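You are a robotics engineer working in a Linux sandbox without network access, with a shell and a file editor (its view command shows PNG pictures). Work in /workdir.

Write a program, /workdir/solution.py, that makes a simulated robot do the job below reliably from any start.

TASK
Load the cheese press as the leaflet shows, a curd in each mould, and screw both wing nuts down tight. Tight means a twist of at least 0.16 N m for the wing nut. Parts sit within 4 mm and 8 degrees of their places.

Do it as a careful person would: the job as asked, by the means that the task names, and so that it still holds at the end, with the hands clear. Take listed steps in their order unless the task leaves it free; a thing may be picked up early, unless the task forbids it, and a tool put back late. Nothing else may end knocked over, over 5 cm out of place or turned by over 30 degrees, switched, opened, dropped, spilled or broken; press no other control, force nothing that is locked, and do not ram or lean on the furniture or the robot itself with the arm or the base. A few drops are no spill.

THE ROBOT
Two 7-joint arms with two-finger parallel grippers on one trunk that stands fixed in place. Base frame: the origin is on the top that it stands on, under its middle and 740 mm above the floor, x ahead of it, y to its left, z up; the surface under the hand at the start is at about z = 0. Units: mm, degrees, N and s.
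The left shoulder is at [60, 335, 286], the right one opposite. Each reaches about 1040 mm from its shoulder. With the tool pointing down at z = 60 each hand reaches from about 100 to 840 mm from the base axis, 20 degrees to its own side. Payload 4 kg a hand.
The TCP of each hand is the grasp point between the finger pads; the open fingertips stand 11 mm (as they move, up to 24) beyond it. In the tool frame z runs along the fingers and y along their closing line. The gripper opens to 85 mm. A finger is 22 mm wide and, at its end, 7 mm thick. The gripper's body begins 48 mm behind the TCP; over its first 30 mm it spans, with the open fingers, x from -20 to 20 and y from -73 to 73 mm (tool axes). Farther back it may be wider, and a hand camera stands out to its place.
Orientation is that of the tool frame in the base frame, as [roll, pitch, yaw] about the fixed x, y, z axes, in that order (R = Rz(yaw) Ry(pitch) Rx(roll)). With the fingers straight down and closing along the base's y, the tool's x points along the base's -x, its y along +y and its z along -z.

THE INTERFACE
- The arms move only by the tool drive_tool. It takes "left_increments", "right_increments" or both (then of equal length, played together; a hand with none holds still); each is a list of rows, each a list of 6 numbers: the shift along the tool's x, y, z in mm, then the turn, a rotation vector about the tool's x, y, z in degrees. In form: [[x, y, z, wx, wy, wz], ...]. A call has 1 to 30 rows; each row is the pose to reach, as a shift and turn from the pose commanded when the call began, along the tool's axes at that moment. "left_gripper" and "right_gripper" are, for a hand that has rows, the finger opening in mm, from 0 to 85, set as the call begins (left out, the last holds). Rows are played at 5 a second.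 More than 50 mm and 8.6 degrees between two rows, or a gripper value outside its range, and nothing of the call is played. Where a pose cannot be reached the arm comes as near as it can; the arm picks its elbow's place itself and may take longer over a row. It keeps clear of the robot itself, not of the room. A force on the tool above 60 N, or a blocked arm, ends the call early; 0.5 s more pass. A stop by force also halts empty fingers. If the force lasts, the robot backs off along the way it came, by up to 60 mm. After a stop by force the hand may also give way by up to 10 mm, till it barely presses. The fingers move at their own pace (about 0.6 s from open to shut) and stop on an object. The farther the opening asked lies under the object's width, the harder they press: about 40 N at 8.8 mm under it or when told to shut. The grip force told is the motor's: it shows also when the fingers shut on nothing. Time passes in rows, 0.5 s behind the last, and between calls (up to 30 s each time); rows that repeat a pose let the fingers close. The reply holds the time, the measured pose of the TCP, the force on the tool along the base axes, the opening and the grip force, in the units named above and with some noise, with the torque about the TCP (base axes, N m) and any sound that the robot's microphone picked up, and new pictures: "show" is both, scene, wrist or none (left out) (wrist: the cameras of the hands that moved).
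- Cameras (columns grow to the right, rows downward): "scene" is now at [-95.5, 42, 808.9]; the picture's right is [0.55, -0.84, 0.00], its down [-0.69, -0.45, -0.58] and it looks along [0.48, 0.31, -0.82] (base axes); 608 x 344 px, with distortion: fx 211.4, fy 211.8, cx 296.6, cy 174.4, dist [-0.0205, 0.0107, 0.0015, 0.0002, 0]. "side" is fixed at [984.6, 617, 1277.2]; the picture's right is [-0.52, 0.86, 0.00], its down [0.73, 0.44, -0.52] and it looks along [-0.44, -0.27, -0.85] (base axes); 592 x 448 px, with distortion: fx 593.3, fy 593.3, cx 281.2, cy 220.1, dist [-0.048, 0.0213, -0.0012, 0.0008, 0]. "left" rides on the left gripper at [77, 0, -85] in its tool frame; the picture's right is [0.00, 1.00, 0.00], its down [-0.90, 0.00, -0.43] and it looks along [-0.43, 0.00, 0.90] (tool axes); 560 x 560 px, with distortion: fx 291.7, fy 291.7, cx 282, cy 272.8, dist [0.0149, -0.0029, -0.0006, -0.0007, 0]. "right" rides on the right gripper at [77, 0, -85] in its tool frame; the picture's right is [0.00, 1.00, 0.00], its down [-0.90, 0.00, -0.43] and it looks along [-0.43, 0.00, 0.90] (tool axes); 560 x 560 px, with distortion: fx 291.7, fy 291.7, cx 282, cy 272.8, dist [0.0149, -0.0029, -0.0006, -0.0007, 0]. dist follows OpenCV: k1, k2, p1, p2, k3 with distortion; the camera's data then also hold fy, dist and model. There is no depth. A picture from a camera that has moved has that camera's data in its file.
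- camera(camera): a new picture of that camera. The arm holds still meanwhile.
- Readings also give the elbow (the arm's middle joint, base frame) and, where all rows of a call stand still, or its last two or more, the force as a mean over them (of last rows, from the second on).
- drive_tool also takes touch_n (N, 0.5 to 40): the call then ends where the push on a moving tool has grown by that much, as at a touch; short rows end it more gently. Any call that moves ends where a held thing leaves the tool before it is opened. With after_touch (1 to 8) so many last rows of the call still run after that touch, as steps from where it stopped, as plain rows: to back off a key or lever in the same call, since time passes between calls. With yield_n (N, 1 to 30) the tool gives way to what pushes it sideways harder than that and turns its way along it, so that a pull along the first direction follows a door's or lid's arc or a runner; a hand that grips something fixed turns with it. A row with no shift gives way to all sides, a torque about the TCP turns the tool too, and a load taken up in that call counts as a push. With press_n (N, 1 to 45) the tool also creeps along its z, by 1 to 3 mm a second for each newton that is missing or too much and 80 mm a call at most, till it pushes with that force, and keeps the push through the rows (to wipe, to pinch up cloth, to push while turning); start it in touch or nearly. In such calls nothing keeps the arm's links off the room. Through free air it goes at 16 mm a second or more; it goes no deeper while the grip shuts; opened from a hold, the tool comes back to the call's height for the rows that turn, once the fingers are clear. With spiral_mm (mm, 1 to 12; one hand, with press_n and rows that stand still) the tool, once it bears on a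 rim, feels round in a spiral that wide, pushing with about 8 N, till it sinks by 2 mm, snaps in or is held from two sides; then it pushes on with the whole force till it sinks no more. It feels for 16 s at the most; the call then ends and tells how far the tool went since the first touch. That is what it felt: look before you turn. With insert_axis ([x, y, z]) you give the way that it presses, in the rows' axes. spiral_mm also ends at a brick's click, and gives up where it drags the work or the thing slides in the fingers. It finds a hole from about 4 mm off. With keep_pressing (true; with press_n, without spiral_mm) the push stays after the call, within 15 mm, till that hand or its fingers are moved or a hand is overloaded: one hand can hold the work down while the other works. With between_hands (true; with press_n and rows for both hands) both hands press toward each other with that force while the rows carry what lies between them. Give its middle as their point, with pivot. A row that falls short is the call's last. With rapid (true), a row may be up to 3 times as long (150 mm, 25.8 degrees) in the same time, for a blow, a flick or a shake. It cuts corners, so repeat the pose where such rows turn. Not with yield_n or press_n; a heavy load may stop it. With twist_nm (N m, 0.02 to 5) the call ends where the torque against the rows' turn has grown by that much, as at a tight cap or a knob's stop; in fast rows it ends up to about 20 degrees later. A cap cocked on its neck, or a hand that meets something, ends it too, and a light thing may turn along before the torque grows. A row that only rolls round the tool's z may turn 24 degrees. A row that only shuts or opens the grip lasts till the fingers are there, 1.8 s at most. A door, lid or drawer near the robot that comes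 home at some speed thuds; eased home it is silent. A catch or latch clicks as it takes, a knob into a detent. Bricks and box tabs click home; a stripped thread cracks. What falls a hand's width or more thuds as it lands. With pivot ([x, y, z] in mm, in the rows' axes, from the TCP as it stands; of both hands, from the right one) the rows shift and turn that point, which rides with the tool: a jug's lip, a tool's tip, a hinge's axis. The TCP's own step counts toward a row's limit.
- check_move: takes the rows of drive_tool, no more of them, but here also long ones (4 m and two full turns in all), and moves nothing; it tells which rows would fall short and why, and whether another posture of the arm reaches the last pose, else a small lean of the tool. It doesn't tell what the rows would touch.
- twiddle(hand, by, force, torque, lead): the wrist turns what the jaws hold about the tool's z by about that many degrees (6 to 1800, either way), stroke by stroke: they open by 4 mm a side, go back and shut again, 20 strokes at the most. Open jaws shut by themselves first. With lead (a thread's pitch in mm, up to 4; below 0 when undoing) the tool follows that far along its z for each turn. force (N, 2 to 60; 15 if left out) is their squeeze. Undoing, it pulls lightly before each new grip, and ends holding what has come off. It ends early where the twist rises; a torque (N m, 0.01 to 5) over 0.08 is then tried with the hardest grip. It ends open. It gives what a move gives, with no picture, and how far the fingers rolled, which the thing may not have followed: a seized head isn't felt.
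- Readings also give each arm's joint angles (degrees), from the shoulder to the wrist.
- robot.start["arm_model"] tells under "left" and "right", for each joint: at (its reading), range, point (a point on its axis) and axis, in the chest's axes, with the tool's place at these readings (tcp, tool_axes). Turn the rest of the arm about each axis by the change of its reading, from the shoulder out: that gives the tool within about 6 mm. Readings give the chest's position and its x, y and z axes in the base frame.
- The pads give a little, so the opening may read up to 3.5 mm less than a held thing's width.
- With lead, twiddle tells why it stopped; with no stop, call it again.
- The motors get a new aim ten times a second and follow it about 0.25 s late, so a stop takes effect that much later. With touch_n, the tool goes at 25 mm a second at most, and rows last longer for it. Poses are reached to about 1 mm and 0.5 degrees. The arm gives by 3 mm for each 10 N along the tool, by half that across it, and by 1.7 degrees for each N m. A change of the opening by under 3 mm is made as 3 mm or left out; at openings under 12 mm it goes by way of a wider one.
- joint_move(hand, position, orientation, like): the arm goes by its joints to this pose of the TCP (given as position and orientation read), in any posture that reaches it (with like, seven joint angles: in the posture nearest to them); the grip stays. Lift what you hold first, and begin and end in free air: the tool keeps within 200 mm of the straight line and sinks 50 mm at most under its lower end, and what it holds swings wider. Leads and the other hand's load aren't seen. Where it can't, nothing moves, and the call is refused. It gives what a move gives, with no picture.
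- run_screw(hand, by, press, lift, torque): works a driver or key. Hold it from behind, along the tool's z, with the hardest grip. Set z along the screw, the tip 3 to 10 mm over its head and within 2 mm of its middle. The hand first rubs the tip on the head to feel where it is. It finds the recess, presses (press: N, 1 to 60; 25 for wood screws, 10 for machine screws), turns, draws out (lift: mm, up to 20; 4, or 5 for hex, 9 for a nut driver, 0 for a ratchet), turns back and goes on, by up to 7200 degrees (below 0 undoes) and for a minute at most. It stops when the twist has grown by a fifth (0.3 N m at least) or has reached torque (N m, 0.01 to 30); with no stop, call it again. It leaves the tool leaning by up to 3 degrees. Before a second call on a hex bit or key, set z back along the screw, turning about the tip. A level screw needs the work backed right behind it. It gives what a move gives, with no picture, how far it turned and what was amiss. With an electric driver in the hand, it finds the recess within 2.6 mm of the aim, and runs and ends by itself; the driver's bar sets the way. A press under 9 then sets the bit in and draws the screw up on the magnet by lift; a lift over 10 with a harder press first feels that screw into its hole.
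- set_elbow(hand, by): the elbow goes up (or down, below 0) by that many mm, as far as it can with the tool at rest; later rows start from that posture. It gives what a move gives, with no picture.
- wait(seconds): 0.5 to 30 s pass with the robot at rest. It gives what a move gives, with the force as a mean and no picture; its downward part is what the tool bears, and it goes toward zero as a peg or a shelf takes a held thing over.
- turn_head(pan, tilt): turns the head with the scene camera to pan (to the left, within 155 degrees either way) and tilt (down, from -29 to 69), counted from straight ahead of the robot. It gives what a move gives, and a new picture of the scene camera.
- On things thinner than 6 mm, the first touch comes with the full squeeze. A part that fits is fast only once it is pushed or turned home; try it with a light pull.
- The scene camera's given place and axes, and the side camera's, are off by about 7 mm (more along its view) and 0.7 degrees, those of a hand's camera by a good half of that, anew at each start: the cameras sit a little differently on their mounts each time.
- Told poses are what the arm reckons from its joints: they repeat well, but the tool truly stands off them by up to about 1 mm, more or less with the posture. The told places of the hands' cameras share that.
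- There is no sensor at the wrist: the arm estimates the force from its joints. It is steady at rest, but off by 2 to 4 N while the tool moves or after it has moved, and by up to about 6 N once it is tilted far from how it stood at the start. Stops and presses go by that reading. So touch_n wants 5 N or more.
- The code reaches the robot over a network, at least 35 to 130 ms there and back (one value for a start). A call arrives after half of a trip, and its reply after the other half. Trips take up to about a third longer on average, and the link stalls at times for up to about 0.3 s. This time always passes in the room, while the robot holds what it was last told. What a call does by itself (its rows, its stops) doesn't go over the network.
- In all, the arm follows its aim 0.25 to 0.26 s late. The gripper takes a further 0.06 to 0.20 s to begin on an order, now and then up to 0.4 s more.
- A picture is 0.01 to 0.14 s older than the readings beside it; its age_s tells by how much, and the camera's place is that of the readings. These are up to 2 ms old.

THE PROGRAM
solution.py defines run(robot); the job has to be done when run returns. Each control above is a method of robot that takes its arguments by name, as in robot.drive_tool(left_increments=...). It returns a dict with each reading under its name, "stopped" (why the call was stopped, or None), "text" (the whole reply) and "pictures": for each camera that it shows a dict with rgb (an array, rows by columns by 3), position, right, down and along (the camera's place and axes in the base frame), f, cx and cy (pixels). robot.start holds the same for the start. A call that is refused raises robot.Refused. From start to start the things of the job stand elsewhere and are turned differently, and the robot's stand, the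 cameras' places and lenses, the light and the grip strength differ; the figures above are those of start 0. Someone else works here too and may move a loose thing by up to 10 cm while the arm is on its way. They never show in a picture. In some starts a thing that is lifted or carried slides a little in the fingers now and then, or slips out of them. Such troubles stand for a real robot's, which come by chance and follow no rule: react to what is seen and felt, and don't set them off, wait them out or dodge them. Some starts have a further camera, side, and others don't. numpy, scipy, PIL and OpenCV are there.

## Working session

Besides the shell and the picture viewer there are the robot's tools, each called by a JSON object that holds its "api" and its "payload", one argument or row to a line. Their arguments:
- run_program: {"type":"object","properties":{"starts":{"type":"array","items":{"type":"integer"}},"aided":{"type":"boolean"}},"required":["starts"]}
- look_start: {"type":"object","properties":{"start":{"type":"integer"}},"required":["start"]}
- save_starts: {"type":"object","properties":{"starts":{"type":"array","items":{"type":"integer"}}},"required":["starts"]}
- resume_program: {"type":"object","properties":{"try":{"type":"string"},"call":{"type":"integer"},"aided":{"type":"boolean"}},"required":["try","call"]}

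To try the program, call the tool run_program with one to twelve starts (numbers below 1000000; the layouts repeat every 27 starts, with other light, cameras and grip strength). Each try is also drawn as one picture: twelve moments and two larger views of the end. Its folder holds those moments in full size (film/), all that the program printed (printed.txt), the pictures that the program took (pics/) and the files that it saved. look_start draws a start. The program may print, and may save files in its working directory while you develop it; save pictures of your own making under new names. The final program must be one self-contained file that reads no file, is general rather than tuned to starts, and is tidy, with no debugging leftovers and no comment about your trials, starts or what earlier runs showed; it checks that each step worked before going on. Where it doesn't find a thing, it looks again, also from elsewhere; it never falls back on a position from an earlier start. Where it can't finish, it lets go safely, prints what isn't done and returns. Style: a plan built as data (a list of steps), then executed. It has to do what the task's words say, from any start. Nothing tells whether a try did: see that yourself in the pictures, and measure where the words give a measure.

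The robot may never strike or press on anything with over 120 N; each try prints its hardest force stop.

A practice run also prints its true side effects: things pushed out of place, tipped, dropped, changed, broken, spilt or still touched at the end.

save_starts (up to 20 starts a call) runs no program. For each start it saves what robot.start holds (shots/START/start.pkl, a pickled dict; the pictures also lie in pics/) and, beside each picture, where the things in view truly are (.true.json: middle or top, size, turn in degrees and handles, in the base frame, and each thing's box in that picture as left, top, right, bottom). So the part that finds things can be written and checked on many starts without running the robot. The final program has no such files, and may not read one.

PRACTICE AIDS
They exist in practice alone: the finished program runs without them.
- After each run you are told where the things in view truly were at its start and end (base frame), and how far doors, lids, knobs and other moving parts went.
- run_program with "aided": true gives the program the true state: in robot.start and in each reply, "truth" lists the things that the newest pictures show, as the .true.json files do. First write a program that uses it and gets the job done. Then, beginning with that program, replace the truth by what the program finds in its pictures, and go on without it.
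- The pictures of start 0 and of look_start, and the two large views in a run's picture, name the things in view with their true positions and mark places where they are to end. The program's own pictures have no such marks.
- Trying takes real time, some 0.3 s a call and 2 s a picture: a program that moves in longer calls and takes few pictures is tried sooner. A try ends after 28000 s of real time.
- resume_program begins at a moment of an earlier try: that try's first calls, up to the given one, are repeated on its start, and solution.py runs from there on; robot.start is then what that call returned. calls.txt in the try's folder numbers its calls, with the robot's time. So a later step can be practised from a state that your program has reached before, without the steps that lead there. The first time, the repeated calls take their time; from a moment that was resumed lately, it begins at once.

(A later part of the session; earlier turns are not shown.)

```bash
cd /workdir && cat src/e_scene.py src/g_bench.py
```

```text
# ---------------------------------------------------------------- what stands where

SMALL_PARTS = (FOLLOWER, CURD, MOULD, NUT, WASHER, SPRING)
BOARDS = (SLATE, PEG_BOARD)
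LEAST_MERIT = 0.17
TABLE_BOUNDS = (-200, -1000), (1300, 1000)


def clash(thing, others):
    """How deep the thing would reach into the others."""
    depth, points = -1.0, np.r_[thing.corners, [thing.middle]]
    for other in others:
        apart = np.linalg.norm(other.middle - thing.middle)
        if other.kind is thing.kind and apart < 0.8 * thing.kind.radius:
            return np.inf
        if apart < other.kind.radius + thing.kind.radius:
            depth = max(depth, -other.distance(points, 1).min(), -thing.distance(other.middle[None], 1)[0])
    return depth


def merit(thing):
    return thing.score * thing.look


def rock(thing, views, others):
    """Tries whether the thing fits the views better when it leans on something."""
    views = [view for view in views if view.shows(thing.corners).any()]
    top = np.r_[thing.middle[:2], thing.corners[:, 2].max()]
    tries = [replace(thing, pose=nudged(thing.pose, top, np.r_[0, 0, 2, 18 * level(way)])) for way in range(0, 360, 60)]
    for other in tries:
        fit([other], views, others, LOOSE, (5, 3, 2, 2))
        other.score -= 0.02
    return max([thing, *tries], key=merit)


def drain_holes(mould, views):
    """How clearly the views show a ring of dark spots just over the mould's floor."""
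    normals = level(np.arange(0, 360, 4)) @ mould.pose[:3, :3].T
    points = mould.pose[:3, 3] + 29 * normals + np.arange(6, 13)[:, None, None] * mould.axis
    dips = [np.zeros(100)]
    for view in views:
        brightness = sample(view.tones, view.project(points)[0])[..., 0]
        beside = np.minimum(np.roll(brightness, 2, 1), np.roll(brightness, -2, 1))
        facing = (unit(view.pose[:3, 3] - points) * normals).sum(-1) > 0.5
        dips.append((beside - brightness)[facing & view.shows(points)])
    return min(0.2, 30 * np.clip(np.concatenate(dips) - 0.02, 0, 0.2).mean())


def right_way_round(thing, views, others):
    """The thing, turned end for end where it is a mould that fits the views better so, or where its ends are alike."""
    other = thing.reversed()
    if thing.kind is MOULD:
        fit([other], views, others, on_level(1, FIXED), (2, 2))
        return max(thing, other, key=lambda mould: mould.score + drain_holes(mould, views))
    return other if thing.kind.reversible and thing.tilt > 100 else thing


def spot(kind, chart, others, where, rests=None, supports=(0.0,), slack=LOOSE, reaches=(5, 3, 2, 2)):
    """Things of this kind in the chart's views, the likeliest first."""
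    guesses = [guess for rest in rests or kind.rests for support in supports
               for guess in chart.guesses(kind, rest, support, kind.count + 1, where)]
    guesses = [guess for guess in sorted(guesses, key=lambda guess: -guess.look) if clash(guess, others) < 9][:10]
    for guess in guesses:
        fit([guess], [view for view in chart.views if view.shows(guess.corners).any()], others, slack, reaches)
    found = []
    for guess in sorted(guesses, key=merit, reverse=True):
        if len(found) < kind.count and merit(guess) > LEAST_MERIT / 2 and clash(guess, found) < 4.5:
            if kind in SMALL_PARTS and (guess.score < 0.7 or 5 < guess.tilt % 90 < 85):
                guess = rock(guess, chart.views, others)
            if merit(guess) > LEAST_MERIT and clash(guess, [*others, *found]) < 4.5:
                found.append(right_way_round(guess, chart.views, others))
    return found


class Scene:
    """All that is known to stand on the table."""

    def __init__(self, shoulders):
        self.robot = [Thing(MAST, np.eye(4))] + [Thing(COLUMN, pose_of(shoulder * [1, 1, 0])) for shoulder in shoulders]
        self.things, self.placed, self.missed = [], {}, []
        self.grid, self.margin = Chart([], *TABLE_BOUNDS, cell=4), None

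    def of(self, *kinds):
        return [thing for thing in self.things if thing.kind in kinds]

    def loose(self, *kinds):
        return [thing for thing in self.of(*kinds) if thing not in self.placed.values()]

    def besides(self, *things):
        return [thing for thing in self.robot + self.things if thing not in things]

    def missing(self):
        return [kind for kind in (BASE, TRAY, BAR, *SMALL_PARTS) if len(self.of(kind)) < kind.count]

    def on_table(self, points):
        """How far inside the table's edge the points lie."""
        return self.grid.at(self.margin, points)

    def take_stock(self, views, eyes):
        """Finds everything in a round of views, and learns on the way how the cameras sit."""
        self.things = []
        near = [view for view in views if view.on_hand]
        chart = Chart(near, *TABLE_BOUNDS, self.robot, self.grid.cell)
        table, self.margin = chart.table(), chart.inside_table()
        for kind in (BASE, BAR, FOLLOWER, *BOARDS):
            guesses = chart.guesses(kind, kind.rests[0], 0, kind.count, table & chart.vacant(self.things))
            self.things += [guess for guess in guesses if guess.look > 0.35]
        fit(self.things, views, self.robot, on_level(), (14, 10, 6, 4, 3, 2), eyes)
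        self.things = [thing for thing in self.things if thing.score > 0.35]
        apart = cv2.erode(chart.vacant(self.of(BASE, BAR, PEG_BOARD)).astype(np.uint8), np.ones((31, 31))) > 0
        leaflets = [Thing(LEAFLET, nudged(guess.pose, guess.middle, np.r_[np.zeros(5), yaw]))
                    for guess in chart.guesses(LEAFLET, LEAFLET.rests[0], 0, 2, table & apart) for yaw in (0, 180)]
        for leaflet in leaflets:
            fit([leaflet], views, self.robot, on_level(), (20, 12, 8, 5, 3))
        self.things = self.of(BASE, *BOARDS) + [leaflet for leaflet in sorted(leaflets, key=merit)[-1:] if leaflet.score > 0.3]
        cells = chart.low + chart.cell * np.argwhere(table)[:, ::-1]
        chart = Chart(near, cells.min(0), cells.max(0), self.robot + self.of(LEAFLET))
        table = chart.table()
        for kind in (BAR, *SMALL_PARTS[:-1], TRAY, SPRING):
            where = table & chart.vacant([thing for thing in self.things if thing.kind not in BOARDS])
            self.things += spot(kind, chart, self.besides(), where, kind.rests[:2 if kind in SMALL_PARTS else 1],
                                (0, 8) if kind in SMALL_PARTS else (0,))
        flat = [thing for thing in self.things if self.lay_flat(thing) and thing.kind not in (SPRING, NUT, LEAFLET)]
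        fit(flat, views, self.besides(*flat), on_level(), (3, 2, 2), eyes)
        for thing in self.of(*SMALL_PARTS):
            self.refine(thing, near)

    def heights(self, thing):
        """The heights of the level surfaces that the thing could rest on."""
        heights = [0.0]
        for other in self.besides(thing, *self.robot):
            for solid in other.kind.solids if other.tilt < 5 else ():
                top = carry(other.pose, solid.corners)[:, 2].max()
                if other.distance(np.array([[*thing.middle[:2], top - 1]]))[0] < 0:
                    heights.append(top)
                heights += [carry(other.pose, hole.corners)[:, 2].min() for hole in solid.holes
                            if hole.bore_distance(carry(inverse(other.pose), thing.middle)) < 0]
        return np.array(heights)

    def flattened(self, thing):
        """The thing as it would rest flat on what is under it."""
        axis = unit(thing.axis * ([1, 1, 0] if 45 < thing.tilt < 135 else UP))
        flat = Thing(thing.kind, nudged(thing.pose, thing.middle, np.r_[0, 0, 0, swing(thing.axis, axis)]))
        gaps = self.heights(thing) - flat.corners[:, 2].min()
        return Thing(thing.kind, shifted(flat.pose, gaps[np.abs(gaps).argmin()] * UP))

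    def lay_flat(self, thing):
        """Sets the thing exactly on what it rests on, unless it seems to lean on something."""
        flat = self.flattened(thing)
        if flat.axis @ thing.axis < 0.9 or (thing.kind is FOLLOWER and 45 < thing.tilt < 135):
            return False
        outline = carry(flat.pose, flat.kind.edges[:, 0]) * [1, 1, 0] + 4 * UP
        alone = all(other.distance(outline, 5.0).min() > 3 for other in self.besides(thing))
        rise = flat.corners[:, 2] - thing.corners[:, 2]
        if alone or (np.ptp(rise) < 5.5 and abs(rise.mean()) < 3):
            thing.pose = flat.pose
        return thing.pose is flat.pose

    def refine(self, thing, views, reaches=(3, 2, 2)):
        """Fits a loose thing to the views, flat or leaning. Returns whether they show it."""
        others, lead = self.besides(thing), 0.2 if self.lay_flat(thing) else 0.04
        flat, leaning = self.flattened(thing), replace(thing)
        roll = 10 if thing.kind is NUT and thing.tilt > 45 else FIXED
        fit([flat], views, others, (30, 30, FIXED, roll, FIXED, 30), reaches, axes=turn(bearing(flat.axis) * UP))
        fit([leaning], views, others, (30, 30, 1, 4, 4, 30), reaches)
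        lowest = leaning.corners[:, 2].min()
        if lowest < 5:
            leaning.pose = shifted(leaning.pose, -lowest * UP)
            fit([leaning], views, others, (30, 30, FIXED, 0.3, 0.3, 30), reaches)
        best = right_way_round(flat if flat.score + lead > leaning.score else leaning, views, others)
        thing.pose, thing.score = best.pose, best.score
        return thing.score > (0.3 if thing.kind is SPRING else 0.42)

    def fit_press(self, views, support):
        """Fits the press with all that is on it to the views, and then the support alone, which has some play.
        Returns whether the views show the press."""
        groups = []
        for slack, reaches in ((0.3, (5, 3, 2, 2)), (10, (16, 10, 5, 3, 2))):
            groups.append([replace(thing) for thing in self.placed.values()])
            fit(groups[-1], views, self.besides(*self.placed.values()), on_level(slack, slack), reaches, as_one=True)
        still, pushed = ([thing.score for thing in group] for group in groups)
        if max(*still, *pushed) < 0.4:
            return False
        self.relocate(self.placed["base"], groups[int(sum(pushed) > 1.15 * sum(still))][0].pose)
        if support.kind is not BASE:
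            seen = replace(support)
            fit([seen], views, self.besides(support), on_level(0.15, 0.1), (3, 2, 2))
            if seen.score > 0.45:
                support.pose = seen.pose
        return True

    def relocate(self, thing, pose):
        """Notes a new pose of a thing. What is fitted to the press goes along with its base."""
        if thing.kind is BASE:
            if pose[:3, 0] @ thing.pose[:3, 0] < 0:
                pose = pose @ pose_of(rotation=turn(180 * UP))
            for part in self.placed.values():
                if part is not thing:
                    part.pose = pose @ inverse(thing.pose) @ part.pose
        thing.pose = pose

    def search(self, kind, views, around, radius, instead=None):
        """Looks for a thing of this kind that isn't among the known ones, in any way that it may have come to rest.
        A find counts for less where such a thing has been missed before."""
        chart = Chart(views, around[:2] - radius, around[:2] + radius, self.robot + self.of(LEAFLET))
        cells = chart.low + chart.cell * np.stack(np.meshgrid(*map(np.arange, chart.size)), -1)
        where = self.on_table(cells) > 0
        others = self.besides(instead, *(self.placed.values() if kind is BASE else ()))
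        if kind is BASE:
            return max(spot(kind, chart, others, where, None, (0,), on_level(), (14, 8, 5, 3, 2)), key=merit, default=None)
        found = spot(kind, chart, others, where, None, (0, 8), LOOSE, (8, 5, 3, 2))
        on_press = where & ~chart.vacant(self.of(BASE))
        if on_press.any():
            tops = {round(thing.corners[:, 2].max() / 6) * 6 for thing in self.placed.values() if thing.kind is not BASE}
            found += spot(kind, chart, others, on_press, None, (37, *tops), LOOSE, (8, 5, 3, 2))
        for thing in found:
            thing.look *= 0.6 ** sum(gone.kind is kind and np.linalg.norm(gone.middle - thing.middle) < 8 for gone in self.missed)
        return max(found, key=merit, default=None)


# ---------------------------------------------------------------- travelling, looking and searching

# Wrist radius, azimuth toward the other arm, twist and lean of the views from which the table is surveyed.
SURVEY = [(380, -35, 0, 0), (400, -30, -70, 15), (470, -30, 0, 25), (470, -4, 0, 25), (470, 22, 0, 25),
          (560, 0, 0, 40), (560, 25, 0, 40), (450, 48, 0, 25), (380, 68, 0, 0), (400, 35, 110, 0),
          (380, 38, 0, 0), (400, 35, -100, 0), (380, 0, 0, 0)]
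SURVEY_HEIGHT, SEARCH_HEIGHT = 315.0, 265.0


class Bench:
    """The arms and cameras at the table. One arm works at a time, while the other is parked."""

    def __init__(self, robot):
        self.link = Link(robot)
        self.arms = [Arm(self.link, side) for side in ("left", "right")]
        self.eyes = {"left": Eye(3, 0.4), "right": Eye(3, 0.4), "scene": Eye(7, 0.7)}
        self.scene = Scene([arm.shoulder for arm in self.arms])
        self.planner = Planner(self.scene, self.arms)
        self.working = self.arms[0]
        self.grasp = None       # how the working hand holds its part
        self.astray = None      # a thing that was not where it should be
        self.vouched = None     # a thing that a search has found where it had been missed

    def look(self):
        """A new view from the working hand."""
        arm = self.working
        view = View(self.link.call("camera", camera=arm.side)["pictures"][arm.side], self.eyes[arm.side], arm.pose)
        if self.grasp:
            view.load = [Thing(self.grasp.part.kind, arm.pose @ self.grasp.held)]
        return view

    def travel(self, arm, goal, opening=None):
        """Takes the hand to the goal by a free way, with what it holds."""
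        if arm is not self.working:
            self.park()
            self.working = arm
        grasp = self.grasp
        opening = grasp.hold.width if grasp else opening or arm.opening
        poses = self.planner.route(arm, arm.aim, goal, opening, grasp and grasp.load)
        if not grasp and (arm.strain() > 30 or not arm.would_reach(poses)):
            self.park()
            poses = self.planner.route(arm, arm.aim, goal, opening)
        if not arm.would_reach(poses):
            self.planner.shun(arm, goal)
            raise Trouble(f"the {arm.side} arm cannot follow its way")
        cramped = opening > arm.opening and self.planner.room(arm, [arm.aim, *poses], opening).min() < 0
        arm.cruise(poses, None if grasp or cramped else opening)
        if cramped and not grasp:
            arm.grip(opening)

    def rise(self, height):
        """Lifts the working hand straight up toward this height, as far as there is room."""
        arm = self.working
        lift = self.planner.headroom(arm, arm.aim, arm.opening, height - arm.aim[2, 3])
        if lift > 0:
            arm.move(shifted(arm.aim, lift * UP), 25)

    def park(self):
        """Takes the working arm out of the way and restores its posture."""
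        arm = self.working
        if np.linalg.norm(arm.aim[:3, 3] - arm.parking[:3, 3]) > 10:
            try:
                arm.cruise(self.planner.route(arm, arm.aim, arm.parking, arm.opening))
            except Trouble:
                arm.play(straight(arm.aim, shifted(arm.aim, max(0, SURVEY_HEIGHT - arm.aim[2, 3]) * UP), 25), touch_n=12)
                if arm.aim[2, 3] < SEARCH_HEIGHT:
                    raise
                arm.swing_to(arm.parking)
        if arm.strain() > 12:
            arm.swing_to(arm.parking)

    def round_of_views(self, twist=0.0):
        """Views from high over the whole table, as far as it is seen to reach."""
        views = []
        for arm in self.arms:
            self.park()
            self.working, first = arm, len(views)
            for radius, azimuth, turned, lean in SURVEY:
                pose = arm.from_polar([radius, -arm.mirror * azimuth, SURVEY_HEIGHT, -arm.mirror * (turned + twist), lean])
                if len(views) > first:
                    chart = Chart(views, *TABLE_BOUNDS, self.scene.robot, cell=10)
                    if chart.at(chart.inside_table(), pose[:3, 3]) < -40:
                        continue
                if self.planner.room(arm, pose, 85) > 0:
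                    arm.play(arm.arc(arm.aim, pose), 85, rest=2)
                    views.append(self.look())
            arm.play(arm.arc(arm.aim, arm.parking))
        return views

    def survey(self):
        """Finds the press and all its parts."""
        for arm in self.arms:
            arm.move(shifted(arm.aim, max(0, 370 - arm.aim[2, 3]) * UP))
            arm.swing_to(arm.parking)
        views = [View(self.link.call("turn_head", pan=0, tilt=60)["pictures"]["scene"], self.eyes["scene"])]
        for twist in (0, 35):
            views += self.round_of_views(twist)
            self.scene.take_stock(views, self.eyes.values())
            if not self.scene.missing():
                break
        if not self.scene.of(BASE):
            raise Lost("the press base was not found")
        self.scene.placed["base"] = self.scene.of(BASE)[0]

    def views_of(self, point, count):
        """Views of a place from different sides."""
        views = []
        for arm, pose in self.planner.viewpoints(point, self.working, max(SEARCH_HEIGHT, point[2] + 75)):
            if len(views) < count and all(view.pose[:3, 2] @ pose[:3, :3] @ CAMERA[1] < 0.87 for view in views):
                with suppress(Trouble):
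                    self.travel(arm, pose, 85)
                    views.append(self.look())
        return views

    def find(self, kind, around, instead=None):
        """Looks for a thing, first round a place and then ever farther."""
        self.rise(SEARCH_HEIGHT)
        views = []
        for stage, (radius, least) in enumerate([(160, 0.35), (330, 0.3), (900, 0.25), (900, LEAST_MERIT)]):
            if stage == 0:
                views += self.views_of(around, 3)
            elif stage == 1:
                places = around * [1, 1, 0] + 170 * level(np.arange(0, 360, 72))
                views += [view for place in places[self.scene.on_table(places) > 0] for view in self.views_of(place, 1)]
            else:
                views += self.round_of_views(35 * (stage - 2))
            found = self.scene.search(kind, views, around, radius, instead)
            if found and merit(found) > least:
                return found
        raise Lost(f"the {kind.name} was not found")

    def miss(self, thing):
        """Breaks off because a view doesn't show the thing, unless several views have just shown it there."""
        if thing is not self.vouched:
            self.astray = thing
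            raise Trouble(f"the {thing.kind.name} is not where it was")

    def track_down(self, thing):
        """Finds a thing that is no longer where it was."""
        self.scene.missed.append(replace(thing))
        found = self.find(thing.kind, thing.middle, thing)
        self.astray, self.vouched = None, thing if np.linalg.norm(found.middle - thing.middle) < 3 else None
        self.scene.relocate(thing, found.pose)
```

```bash
cd /workdir && sed -n 1,330p src/f_plan.py
```

```text
# ---------------------------------------------------------------- the job as data

@dataclass(frozen=True, eq=False)
class Step:
    """What is done with a part, and where that leaves it on the thing that an earlier step has set."""
    action: str
    name: str
    kind: Kind
    onto: str
    x: float            # along the thing it goes onto
    z: float            # the part's underside over that thing's
    entry: float = 0.0  # how far over its place it first meets what guides it
    fall: float = 1.0   # how far over its place it is let go; below 0 it is pressed in lightly
    give: float = 2.5   # how much higher than that the hand may come to rest
    sure: float = 0.6   # the share of its edges that shows at a glance that it is in place

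    def __str__(self):
        return f"{self.action} the {self.name}"

    @property
    def snug(self):
        """Whether the part can perch on a low rim without that being felt."""
        return self.fall < 0

    @property
    def over(self):
        """The height over the point of letting go from which the part is lowered."""
        return self.entry - self.fall + 25


PLAN = [
    Step("fit", "tray", TRAY, "base", 0, 35, entry=9, fall=-1.5, give=6.5, sure=0.65),
    Step("fit", "first mould", MOULD, "tray", -MOULD_X, 4, entry=5, fall=-1.5, give=3.7),
    Step("fit", "second mould", MOULD, "tray", MOULD_X, 4, entry=5, fall=-1.5, give=3.7),
    Step("fit", "first curd", CURD, "first mould", 0, 4, entry=66, fall=29, sure=0.4),
    Step("fit", "second curd", CURD, "second mould", 0, 4, entry=66, fall=29, sure=0.4),
    Step("fit", "first follower", FOLLOWER, "first mould", 0, 58, entry=12),
    Step("fit", "second follower", FOLLOWER, "second mould", 0, 58, entry=12),
    Step("fit", "bar", BAR, "base", 0, 141, entry=76, give=14),
    Step("fit", "first spring", SPRING, "base", -ROD_X, 161, entry=56, give=16),
    Step("fit", "second spring", SPRING, "base", ROD_X, 161, entry=56, give=16),
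    Step("fit", "first washer", WASHER, "base", -ROD_X, 201, entry=16, give=7, sure=0.7),
    Step("fit", "second washer", WASHER, "base", ROD_X, 201, entry=16, give=7, sure=0.7),
    Step("fit", "first wing nut", NUT, "base", -ROD_X, ROD_TOP - 1, entry=1, sure=0.45),
    Step("tighten", "first wing nut", NUT, "base", -ROD_X, 209, sure=0.45),
    Step("fit", "second wing nut", NUT, "base", ROD_X, ROD_TOP - 1, entry=1, sure=0.45),
    Step("tighten", "second wing nut", NUT, "base", ROD_X, 209, sure=0.45),
]


@dataclass(frozen=True)
class Hold:
    """The pads close to `shut` on a part this wide, between two heights along its axis."""
    width: float
    shut: float
    low: float
    high: float
    lean: float = 65.0          # how far the hand may lean against the part's axis as it fits it
    spots: tuple = ((0.0, 0.0),)


UPRIGHT_HOLDS = {
    TRAY: Hold(2.7, 0, 7, 20, 25, ((0, 43.6), (0, -43.6))),
    MOULD: Hold(58, 51, 45, 70, 35),
    CURD: Hold(48, 41.5, 41, 54, 25),
    FOLLOWER: Hold(24, 14, 21, 44, 35),
    BAR: Hold(36, 26, 3, 20, 45),
    SPRING: Hold(18, 8, 20, 40),
    WASHER: Hold(28, 18, 1.2, 8, 45),
    NUT: Hold(19, 9, 1.5, 12.5, 4),
}
LYING_HOLDS = {
    MOULD: Hold(58, 51, 30, 46, 0),
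    CURD: Hold(48, 41.5, 21, 37, 0),
    FOLLOWER: Hold(24, 14, 24, 38, 0),
    SPRING: Hold(18, 8, 16, 32),
    WASHER: Hold(28, 18, 0, 8, 0),
    NUT: Hold(48, 38, 11, 27, 0),
}
SELF_RIGHTING = {MOULD: 15, CURD: 15, FOLLOWER: 30, WASHER: 30}
PITCH, START_TURN, STROKE, WING_PLAY = 1.5, 270.0, 208.0, 28.0
LEAST_TWIST, TIGHT = 0.16, 0.45
STRADDLE, CLEAR_OF_WINGS = 25.0, 62.0


# ---------------------------------------------------------------- planning

HOVER, LIFT, SAG = 55.0, 25.0, 10.0
PADS = 18
CAMERA = np.array([[77, 0, -85], [-0.43, 0, 0.9]])
LEANS = (0, 12, -12, 24, -24, -35, 35, 45, -45, 55, 62)


def hand_balls(opening):
    """Balls (x, y, z, radius) that cover the hand, in the tool's axes; the first PADS are the fingertips."""
    y, tip = opening / 2, fingertip(opening)
    pads = [(x, y + 3.5, tip - z, 3.5) for x in (-7.5, 0, 7.5) for z in (3.5, 11, 19)]
    finger = [(x, *ball) for x in (-5, 5) for ball in
              [(y + 8, tip - 29, 8), (y + 18, tip - 45, 12), (y / 2 + 36, tip / 2 - 58, 16), (53, -66, 18)]]
    finger += [(x, y / 2 + 12, tip / 2 - 60, 8) for x in (-12, 12)]
    body = [(0, y, -70, 22) for y in (-18, 18)] + [(0, 0, -100, 38), (0, 0, -130, 38)]
    body += [(0, 0, z, 47) for z in (-165, -205, -250, -300)]
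    body += [(48, 0, -100, 16), (72, 0, -92, 20), (87, 0, -92, 20), (-38, 0, -90, 20), (-38, 0, -106, 20)]
    body += [(x, y, -146, 20) for x in (45, 70) for y in (-28, 0, 28)]
    mirror = np.array([1, -1, 1, 1])
    return np.r_[pads, pads * mirror, finger, finger * mirror, body]


def hand_over_table(pose, opening):
    """How far the hand could still go down."""
    balls = hand_balls(opening)
    return (carry(pose, balls[:, :3])[:, 2] - balls[:, 3] - np.where(np.arange(len(balls)) < PADS, 0.5, 3.5)).min()


def pad_place(lean, low, high, width):
    """Where the TCP is, ahead and up from a part's axis, when leaning pads cover it best from low to high."""
    x, z = np.meshgrid(np.linspace(-11, 11, 12), fingertip(width) - np.linspace(0, 30, 31))
    c, s = np.cos(np.radians(lean)), np.sin(np.radians(lean))
    ahead, up = x * c + z * s, x * s - z * c
    height = low - up.min()
    return -ahead[height + up <= high].mean(), height


def lying_grip(part, point, heading, lean, width):
    """Where the TCP is when the pads cover this point of a lying part."""
    forward, height = pad_place(lean, max(point[2] - 9, part.corners[:, 2].min() + 1.5), point[2] + 8, width)
    return np.r_[(point + forward * level(heading))[:2], height]


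@dataclass
class Grasp:
    arm: Arm
    part: Thing
    pose: np.ndarray
    held: np.ndarray        # the part's pose in the tool's axes
    hold: Hold
    opening: float
    cost: float = 0.0

    @property
    def lean(self):
        """The tool's lean when the part stands upright."""
        return float(np.degrees(np.arctan2(self.held[0, 2], -self.held[2, 2])))

    @property
    def load(self):
        """The part, with its place told in the tool's axes."""
        return Thing(self.part.kind, self.held)

    @property
    def release(self):
        return max(15, self.hold.width + 9)

    @property
    def depth(self):
        """From how high the fingers go down beside the part."""
        return self.part.corners[:, 2].max() - self.pose[2, 3] + fingertip(self.opening) + 10

    def following(self, before):
        """The grasp for the part as it is seen now, planned when it was thought to lie at `before`."""
        old, new = replace(self.part, pose=before), self.part
        pointer = 2 if new.tilt > 50 else 0
        yaw = wrap(bearing(new.pose[:3, pointer]) - bearing(before[:3, pointer])) if pointer or new.kind.period else 0
        if np.linalg.norm(new.middle - old.middle) > 6 or abs(yaw) > 12 or old.axis @ new.axis < 0.97:
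            raise Trouble("it lies otherwise than was thought")
        return replace(self, pose=nudged(self.pose, old.middle, np.r_[new.middle - old.middle, 0, 0, yaw]))


@dataclass
class Carry:
    """A grasp, and the tool pose at which the part is then let go: at its place if final, else on the table."""
    grasp: Grasp
    goal: np.ndarray
    cost: float
    final: bool


def cheapest(options):
    return min(filter(None, options), key=lambda option: option.cost, default=None)


@contextmanager
def supposing(thing, pose):
    before, thing.pose = thing.pose, pose
    try:
        yield
    finally:
        thing.pose = before


class Planner:
    """Finds grasps, places and ways that the arms can reach without touching anything."""

    def __init__(self, scene, arms):
        self.scene, self.arms, self.shunned = scene, arms, []

    def shun(self, arm, pose):
        self.shunned.append((arm, pose))

    def balls(self, arm, poses, opening):
        hand = hand_balls(opening)
        wrist, elbow = arm.wrist(poses), arm.posture(poses)[1]
        forearm = wrist[:, None] + np.linspace(0.2, 1, 5)[:, None] * (elbow - wrist)[:, None]
        upper_arm = elbow[:, None] + np.array([[0.22], [0.44]]) * (arm.shoulder - elbow)[:, None]
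        centres = np.einsum("nij,mj->nmi", poses[:, :3, :3], hand[:, :3]) + poses[:, None, :3, 3]
        return np.concatenate([centres, forearm, upper_arm], 1), np.r_[hand[:, 3], 48, 48, 51, 56, 64, 62, 60]

    def room(self, arm, poses, opening, ignore=(), load=None, ignore_pads=(), margin=0.0):
        """For each pose, how far the hand and its load stay from everything beyond the least that they need."""
        poses = np.asarray(poses)
        centres, radii = self.balls(arm, poses.reshape(-1, 4, 4), opening)
        needs = radii + np.where(np.arange(len(radii)) < PADS, 0.3, 3.0)
        if load is not None:
            points = load.kind.edges[::max(1, len(load.kind.edges) // 90), 0]
            points = np.r_[carry(load.pose, points), load.corners[::max(1, len(load.corners) // 24)]]
            flat = poses.reshape(-1, 4, 4)
            centres = np.concatenate([centres, np.einsum("nij,mj->nmi", flat[:, :3, :3], points) + flat[:, None, :3, 3]], 1)
            needs = np.r_[needs, np.zeros(len(points))]
        room = (centres[..., 2] - needs).min(1) - margin
        low, high = centres.min(1) - 90, centres.max(1) + 90
        for thing in self.scene.besides(*ignore):
            corners = thing.corners
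            near = np.flatnonzero(((low < corners.max(0)) & (high > corners.min(0))).all(1))
            first, extra = (PADS, -4) if thing in ignore_pads else (0, 5 if thing in self.scene.robot else margin)
            if len(near):
                gaps = thing.distance(centres[near, first:], 90.0) - needs[first:] - extra
                room[near] = np.minimum(room[near], gaps.min(1))
        for other in self.arms:
            if other is not arm:
                parked = other.parking[None]
                theirs, their_radii = self.balls(other, parked, 85)
                upper_arm = other.shoulder + np.linspace(0, 1, 8)[:, None] * (other.posture(parked)[1][0] - other.shoulder)
                theirs = np.r_[theirs[0, their_radii > 15], upper_arm]
                their_radii = np.r_[their_radii[their_radii > 15], np.full(8, 55)]
                big = np.flatnonzero(needs > 15)
                gaps = np.linalg.norm(centres[:, big, None] - theirs, axis=-1) - needs[big, None] - their_radii - 15
                room = np.minimum(room, gaps.min((1, 2)))
        return np.minimum(room, 40).reshape(poses.shape[:-2])

    def rate(self, arm, poses, opening, lifts, **options):
        """What it costs to come straight down onto each pose; infinite where that can't be done."""
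        columns = shifted(poses[:, None], np.array(lifts, float)[:, None] * UP)
        ease = arm.ease(columns).min(1)
        across = np.maximum(0, arm.posture(poses)[0][:, 0] - 72) / 12
        cost = np.where(ease > 0, np.maximum(0, 25 - ease) / 12 + across, np.inf)
        able = np.flatnonzero(ease > 0)
        if len(able):
            room = self.room(arm, columns[able], opening, **options)
            cost[able] += np.where(room.min(1) > 0, np.maximum(0, 7 - room[:, 1:].min(1)) / 5, np.inf)
        for other, pose in self.shunned:
            if other is arm:
                alike = (np.einsum("nij,ij->n", poses[:, :3, :3], pose[:3, :3]) > 2.8)
                cost += 2.5 * (alike & (np.linalg.norm(poses[:, :2, 3] - pose[:2, 3], axis=1) < 25))
        return cost

    def grasp_at(self, arm, part, heading, lean, spot):
        """The grasp with this heading and lean; the closing fingers set the part square to them."""
        ahead, closing = level(heading), level(heading - 90)
        square = swing(part.axis, unit(part.axis - closing * (part.axis @ closing)))
        pose = nudged(part.pose, part.middle, np.r_[0, 0, 0, square])
        slant = np.degrees(np.arctan2(pose[:3, 2] @ ahead, pose[2, 2]))
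        if part.tilt < 50:
            hold = UPRIGHT_HOLDS[part.kind]
            forward, height = pad_place(lean + slant, hold.low, hold.high, hold.width)
            position = carry(pose, [*spot, height]) + forward * np.cross(pose[:3, 2], closing)
        else:
            hold = LYING_HOLDS[part.kind]
            position = lying_grip(part, carry(pose, [0, 0, (hold.low + hold.high) / 2]), heading, lean, hold.width)
        tool = tool_pose(position, heading, lean)
        return Grasp(arm, part, tool, inverse(tool) @ pose, hold, min(85, hold.width + (20 if part.kind is TRAY else 15)),
                     (np.linalg.norm(square) / 8) ** 2)

    def headings(self, part):
        if part.kind.period and part.tilt < 50:
            return bearing(part.pose[:3, 0]) + np.array([0, 180])
        around = bearing(part.axis) + np.arange(0, 360, 15)
        return around[np.abs(level(around - 90) @ part.axis) < 0.15]

    def grasps(self, arm, part, leans=LEANS):
        """All grasps of this part that the arm can take."""
        holds = UPRIGHT_HOLDS if part.tilt < 50 else LYING_HOLDS
        if part.kind not in holds or np.linalg.norm(part.middle - arm.shoulder) > 1050:
            return []
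        ways = [part, part.reversed()] if part.kind.reversible and part.tilt >= 50 else [part]
        grasps = []
        for way in ways:
            for heading in self.headings(way):
                slant = np.degrees(np.arctan2(way.axis @ level(heading), way.axis[2])) if way.tilt < 50 else 0
                grasps += [replace(self.grasp_at(arm, way, heading, lean - slant, spot), part=part)
                           for lean in leans for spot in holds[part.kind].spots]
        return self.affordable(grasps, part)

    def end_grasps(self, arm, part):
        """The grasps of a lying part by its two ends that the arm can take."""
        length, grasps = np.ptp(part.kind.corners[:, 2]), []
        hold = Hold(length, 5 if part.kind is NUT else length - 6.5, 0, length, 0)
        for heading in bearing(part.axis) + np.array([90, -90]) if part.kind in LYING_HOLDS and abs(part.tilt - 90) < 12 else ():
            for lean in LEANS[:9]:
                tool = tool_pose(lying_grip(part, part.middle, heading, lean, length), heading, lean)
                grasps.append(Grasp(arm, part, tool, inverse(tool) @ part.pose, hold, min(85, length + 15), 1.5))
        return self.affordable(grasps, part)

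    def affordable(self, grasps, part):
        """Adds to each grasp what its pose costs, and narrows the opening where room is scarce."""
        if not grasps:
            return []
        arm, hold, opening = grasps[0].arm, grasps[0].hold, grasps[0].opening
        poses = np.array([grasp.pose for grasp in grasps])
        cost = self.rate(arm, poses, opening, (0, 6, 15, 32, HOVER), ignore_pads=[part])
        tight = np.flatnonzero(np.isinf(cost))
        if len(tight):
            cost[tight] = 1 + self.rate(arm, poses[tight], hold.width + 7, (0, 6, 15, 32, HOVER), ignore_pads=[part])
        able = np.flatnonzero(np.isfinite(cost))
        if len(able):
            cost[able[self.room(arm, poses[able], hold.width, ignore_pads=[part]) < 0]] = np.inf
        return [replace(grasp, opening=hold.width + 7 if i in tight else opening,
                        cost=grasp.cost + cost[i] + (heading_and_lean(grasp.pose)[1] / 40) ** 2)
                for i, grasp in enumerate(grasps) if np.isfinite(cost[i])]

    def seat(self, step):
        """The pose that the step's part is to take."""
        under = self.scene.placed[step.onto].pose
        return pose_of(carry(under, [step.x, 0, step.z]), turn(bearing(under[:3, 0]) * UP))

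    def seatings(self, step, grasp, part):
        """The tool poses that set the held part at its place, with their costs, the best first."""
        if abs(grasp.lean) > grasp.hold.lean:
            return []
        arm, seat = grasp.arm, shifted(self.seat(step), step.fall * UP)
        yaws = np.arange(0, 360, 180 if step.kind in (TRAY, BAR) else 10)
```

```bash
cd /workdir && sed -n 331,600p src/f_plan.py
```

```text
        poses = np.array([seat @ pose_of(rotation=turn(yaw * UP)) @ inverse(grasp.held) for yaw in yaws])
        cost = self.rate(arm, poses, grasp.release, np.r_[0, np.arange(8, step.over, 16), step.over], ignore=[part])
        if step.kind is NUT:
            cost += [0 if np.isfinite(c) and self.can_turn(arm, pose, START_TURN) else np.inf for pose, c in zip(poses, cost)]
        cost += ((grasp.lean - 8) / 35) ** 2
        return [(cost[i], poses[i]) for i in np.argsort(cost) if np.isfinite(cost[i])]

    def aimed(self, step, grasp, like):
        """The tool pose nearest to a planned one that sets the part, as it is held now, at its place."""
        seat = shifted(self.seat(step), step.fall * UP)
        yaw = bearing((like @ grasp.held)[:3, 0]) - bearing(seat[:3, 0])
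        if step.kind in (TRAY, BAR):
            yaw = 180 * round(yaw / 180)
        return seat @ pose_of(rotation=turn(yaw * UP)) @ inverse(grasp.held)

    def can_turn(self, arm, pose, by):
        """Whether the hand can turn this far clockwise from the pose, within the wrist's range."""
        turned = np.array([pose @ pose_of(rotation=turn(angle * UP)) for angle in np.linspace(0, by, 13)])
        return arm.ease(turned).min() > 0 and self.room(arm, turned, CLEAR_OF_WINGS, self.scene.of(NUT)).min() > 0

    def turning_start(self, place, first):
        """An arm that can work a nut at this place, and the heading at which its strokes begin."""
        for arm in sorted(self.arms, key=lambda arm: arm is not first):
            start = bearing(place - arm.shoulder) + 140
            if self.can_turn(arm, tool_pose(place, start), 280):
                return arm, start
        raise Trouble("no arm can turn the nut")

    def headroom(self, arm, pose, opening, most):
        """How far the hand can go straight up from the pose, up to the given height."""
        lifts = np.linspace(0, max(most, 0), 13)
        poses = shifted(pose, lifts[:, None] * UP)
        room, ease = self.room(arm, poses, opening), arm.ease(poses)
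        free = (room > min(0, room[0]) - 1) & (ease > min(3, ease[0]) - 1)
        return lifts[np.cumprod(free).sum() - 1]

    def viewpoints(self, point, first, height):
        """Arms and tool poses at this height whose cameras look at the point, the handiest first."""
        options = []
        for arm in self.arms:
            poses = np.array([tool_pose(np.zeros(3), heading, lean) for heading in range(0, 360, 20) for lean in (0, 20, 45)])
            camera, along = poses[:, :3, :3] @ CAMERA[0], poses[:, :3, :3] @ CAMERA[1]
            poses[:, :3, 3] = point - camera + along * ((height + camera[:, 2] - point[2]) / along[:, 2])[:, None]
            for pose, cost in zip(poses, self.rate(arm, poses, 85, (-15, 0, 15))):
                if np.isfinite(cost):
                    options.append((cost + self.travel(arm, arm.aim, pose) + (arm is not first), arm, pose))
        return [option[1:] for option in sorted(options, key=lambda option: option[0])]

    def direct(self, step, part, arms=None, leans=LEANS):
        """The best way to take the part straight to its place, or None."""
        best = None
        for arm in arms or self.arms:
            known = {}
            for grasp in sorted(self.grasps(arm, part, leans), key=lambda grasp: grasp.cost):
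                if best and grasp.cost > best.cost:
                    break
                key = (round(grasp.lean), *np.round(inverse(grasp.held)[:2, 3] if part.kind in (TRAY, BAR) else []))
                if key not in known:
                    known[key] = self.seatings(step, grasp, part)
                if known[key]:
                    cost, goal = min(((cost + self.travel(arm, grasp.pose, goal), goal) for cost, goal in known[key]),
                                     key=lambda option: option[0])
                    best = cheapest([best, Carry(grasp, goal, grasp.cost + cost, True)])
        return best

    def travel(self, arm, start, end):
        a, b = arm.polar(start), arm.polar(end)
        return np.linalg.norm(end[:2, 3] - start[:2, 3]) / 800 + abs(a[3] - b[3]) / 500

    def free_spots(self, part):
        """Places on the bare table with room for the part and a hand."""
        x, y = np.meshgrid(np.arange(150, 900, 30), np.arange(-750, 750, 30))
        spots = np.r_[np.c_[x.ravel(), y.ravel(), np.full(x.size, 4)], [[*part.middle[:2], 4]]]
        gaps = self.elbow_room(spots, part) - min(part.kind.radius, 50)
        return spots[gaps > 25, :2], gaps[gaps > 25]

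    def elbow_room(self, points, part):
        """How far points just over the table lie from other things and from a strip along its edge."""
        gaps = [thing.distance(points, 150.0) for thing in self.scene.besides(part)]
        return np.min([*gaps, self.scene.on_table(points) - 45], axis=0)

    def settings(self, grasp, part, spot, lying=False):
        """The tool poses that set the held part down at a spot, upright or lying, with their costs."""
        arm, options = grasp.arm, []
        headings = np.arange(0, 360, 15)
        for left in {0, 0 if lying else SELF_RIGHTING.get(part.kind, 0)}:
            lean = np.sign(grasp.lean) * (abs(grasp.lean) - 90 * lying - left)
            if abs(grasp.held[1, 2]) > 0.7:
                lean = heading_and_lean(grasp.pose)[1]
            if abs(lean) > 70 or (left and abs(grasp.lean) < 50):
                continue
            poses = np.array([tool_pose(np.zeros(3), heading, lean) for heading in headings])
            corners = carry(poses[0] @ grasp.held, part.kind.corners)
            fall = max(0, corners[:, 2].min() - hand_over_table(poses[0], grasp.release))
            if fall > (10 if part.kind in SELF_RIGHTING else 0.5):
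                continue
            middles = (poses @ grasp.held)[:, :3] @ np.r_[part.kind.middle, 1]
            poses = shifted(poses, np.c_[spot - middles[:, :2], np.full(len(poses), fall - corners[:, 2].min())])
            cost = self.rate(arm, poses, grasp.release, (0, 8, 20, 38, HOVER), ignore=[part])
            outline = part.kind.edges[::5, 0]
            footprints = np.array([carry(pose @ grasp.held, outline) * [1, 1, 0] + 4 * UP for pose in poses])
            cost[self.elbow_room(footprints.reshape(-1, 3), part).reshape(len(poses), -1).min(1) < 15] = np.inf
            cost += left / 10 + fall / 4 + (lean / 60) ** 2 + np.array([self.travel(arm, grasp.pose, pose) for pose in poses])
            options += [(c, pose) for c, pose in zip(cost, poses) if np.isfinite(c)]
        return sorted(options, key=lambda option: option[0])

    def anywhere(self, grasp):
        """A tool pose that sets the held part down near by, standing or lying."""
        here = replace(grasp, pose=grasp.arm.aim)
        part = Thing(grasp.part.kind, here.pose @ grasp.held)
        for spot in self.handy_spots(part.middle[:2], part, grasp.arm, grasp.arm, 12):
            for lying in (False, True):
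                for _, goal in self.settings(here, part, spot, lying)[:1]:
                    return goal
        raise Trouble("there is no place to set the part down")

    def handy_spots(self, toward, part, giver, taker, count):
        """A few free spots, well apart, that are easy to reach for both arms and lie on the part's way."""
        spots, gaps = self.free_spots(part)
        reach = [np.linalg.norm(spots - arm.shoulder[:2], axis=1) for arm in (giver, taker)]
        way = np.linalg.norm(spots - part.middle[:2], axis=1) + np.linalg.norm(spots - toward, axis=1)
        effort = (way / 800 + np.maximum(0, 70 - gaps) / 30 + np.maximum(0, np.abs(reach[1] - 470) - 130) / 40
                  + np.maximum(0, np.abs(reach[0] - 520) - 170) / 60)
        chosen = []
        for spot in spots[np.argsort(effort)]:
            if len(chosen) < count and all(np.linalg.norm(spot - other) > 70 for other in chosen):
                chosen.append(spot)
        return chosen

    def takers(self, step, part):
        """The arms that could fit the part once they held it upright."""
        model, spot = Thing(part.kind, np.eye(4)), UPRIGHT_HOLDS[part.kind].spots[0]
        return [arm for arm in self.arms
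                if any(self.seatings(step, self.grasp_at(arm, model, 0, lean, spot), part) for lean in (0, 24))]

    def by_table(self, step, part):
        """The best way to stand the part on the table so that it can go to its place from there, or None."""
        best, takers = None, self.takers(step, part)
        for arm in self.arms:
            grasps = sorted(self.grasps(arm, part), key=lambda grasp: -grasp.cost)
            grasps = {round(grasp.lean / 10): grasp for grasp in grasps if abs(grasp.lean) < 70 + SELF_RIGHTING.get(part.kind, 0)}
            grasps = sorted(grasps.values(), key=lambda grasp: grasp.cost + max(0, abs(grasp.lean) - 55) / 8)[:3]
            for taker in takers if grasps else ():
                for number, spot in enumerate(self.handy_spots(self.seat(step)[:2, 3], part, arm, taker, 8)):
                    if not best or number < 2:
                        best = cheapest([best, *(self.stopover(step, part, grasp, spot, taker) for grasp in grasps)])
        return best

    def stopover(self, step, part, grasp, spot, taker):
        for cost, goal in self.settings(grasp, part, spot)[:8 if part.kind.period else 1]:
            with supposing(part, part.kind.resting(UPRIGHT, *spot, bearing((goal @ grasp.held)[:3, 0]))):
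                onward = self.direct(step, part, [taker], (0,) if step.kind is NUT else (0, 24))
            if onward:
                return Carry(grasp, goal, 2 + grasp.cost + cost + onward.cost, False)
        return None

    def aside(self, step, part):
        """The best way to lay the part on its side where it is easy to stand up, or None."""
        best = None
        for arm in self.arms:
            grasps = sorted(self.grasps(arm, part) + self.end_grasps(arm, part), key=lambda grasp: grasp.cost)
            for grasp in [grasp for grasp in grasps if part.tilt < 135 or abs(grasp.lean) < 140][:3]:
                for number, spot in enumerate(self.handy_spots(self.seat(step)[:2, 3], part, arm, arm, 8)):
                    if best and number > 1:
                        break
                    for cost, goal in self.settings(grasp, part, spot, lying=True)[::2]:
                        if not best or 5 + grasp.cost + cost < best.cost:
                            with supposing(part, goal @ grasp.held):
                                onward = [next_grasp.cost + cost for taker in self.arms
                                          for next_grasp in self.grasps(taker, part, (-35, 35)) if abs(next_grasp.lean) < 60
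                                          for cost, _ in self.settings(next_grasp, part, spot)[:1]]
                            best = cheapest([best, onward and Carry(grasp, goal, 4 + grasp.cost + cost + min(onward), False)])
        return best

    def choose(self, step, parts):
        """What to do next with one of these parts, or None."""
        for _ in range(6):
            best = None
            for way, good_enough in ((self.direct, 5), (self.by_table, 11), (self.aside, np.inf)):
                best = cheapest([best, *(way(step, part) for part in parts)])
                if best and best.cost < good_enough:
                    break
            if not best or self.passable(step, best):
                return best
        return None

    def passable(self, step, option):
        """Whether the arm gets to the grasp and on from there. If not, these poses are shunned from now on."""
        grasp, arm = option.grasp, option.grasp.arm
        try:
            self.route(arm, arm.parking, shifted(grasp.pose, HOVER * UP), grasp.opening)
            self.route(arm, shifted(grasp.pose, LIFT * UP), shifted(option.goal, (step.over if option.final else LIFT) * UP),
                       grasp.hold.width, grasp.load, [grasp.part])
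            return True
        except Trouble:
            self.shun(arm, grasp.pose)
            self.shun(arm, option.goal)
            return False

    def route(self, arm, start, end, opening, load=None, ignore=()):
        """Poses from start to end: straight up, round the shoulder no higher than is needed, and straight down."""
        tops = [thing.corners[:, 2].max() for thing in self.scene.loose(TRAY, BAR, *SMALL_PARTS) if thing not in ignore]
        hanging = 25 if load is None else -(carry(start @ load.pose, load.kind.corners)[:, 2].min() - start[2, 3])
        floor = min(max(tops, default=25), 75) + 20 + hanging
        middle = (start[:3, 3] + end[:3, 3]) / 2
        sidesteps = [[shifted(end, 150 * level(way))] for way in range(0, 360, 45)]
        sidesteps += [[shifted(start, 150 * level(way))] for way in range(0, 360, 90)]
        detours = [[arm.from_polar([radius, bearing(middle - arm.shoulder), middle[2], twist, 0])]
                   for radius in (430, 300, 600) for twist in (0, 90, -90)]
        detours += [[shifted(start, 150 * level(a)), shifted(end, 170 * level(b))]
                    for a in range(0, 360, 90) for b in range(0, 360, 60)]
        best, least = None, np.inf
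        for number, stops in enumerate([[]] + sidesteps + detours):
            if best is not None and number > len(sidesteps) + 1:
                break
            corners = [start, *stops, end]
            way = np.array([start] + [pose for a, b in zip(corners, corners[1:]) for pose in arm.arc(a, b, 24, 7.6)])
            way[:, 2, 3] = floor if load is not None else np.maximum(floor, np.linspace(start[2, 3], end[2, 3], len(way)))
            if len(way) > least:
                continue
            poses = self.lifted(arm, way, start, end, opening, load, ignore)
            if poses is not None:
                cost = len(way) + np.maximum(0, poses[:, 2, 3] - way[0, 2, 3]).sum() / (60 if load is not None else 400)
                if cost < least:
                    best, least = poses, cost
                if not stops and (load is None or poses[:, 2, 3].max() < max(floor, end[2, 3]) + 45):
                    break
        if best is None:
            raise Trouble("there is no free way for the arm")
        return list(best)

    def lifted(self, arm, way, start, end, opening, load, ignore):
        """The way, raised over what stands in it and joined to its start and end, or None."""
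        margin, sag = (14, 0) if load is None else (8, SAG)
        heights, waiting = np.full(len(way), np.nan), np.arange(len(way))
        for lift in np.arange(0, 330, 15):
            poses = shifted(way[waiting], lift * UP)
            free = arm.ease(poses) > 0
            if free.any():
                free[free] = self.room(arm, shifted(poses[free], -sag * UP), opening, ignore, load, margin=margin) > 0
            heights[waiting[free]], waiting = poses[free, 2, 3], waiting[~free]
            if not len(waiting):
                break
        else:
            return None
        heights = np.lib.stride_tricks.sliding_window_view(np.pad(heights, 1, "edge"), 3).max(1)
        way = shifted(way, (heights - way[:, 2, 3])[:, None] * UP)
        ends = [start, *way, end]
        poses = np.array([pose for a, b in zip(ends, ends[1:]) for pose in straight(a, b, 30, 8.3)])
        room = self.room(arm, np.r_[poses, [start]], opening, ignore, load)
        return poses if arm.ease(poses).min() > min(0, arm.ease(start)) - 2 and room.min() > min(0, room[-1]) - 1 else None
```

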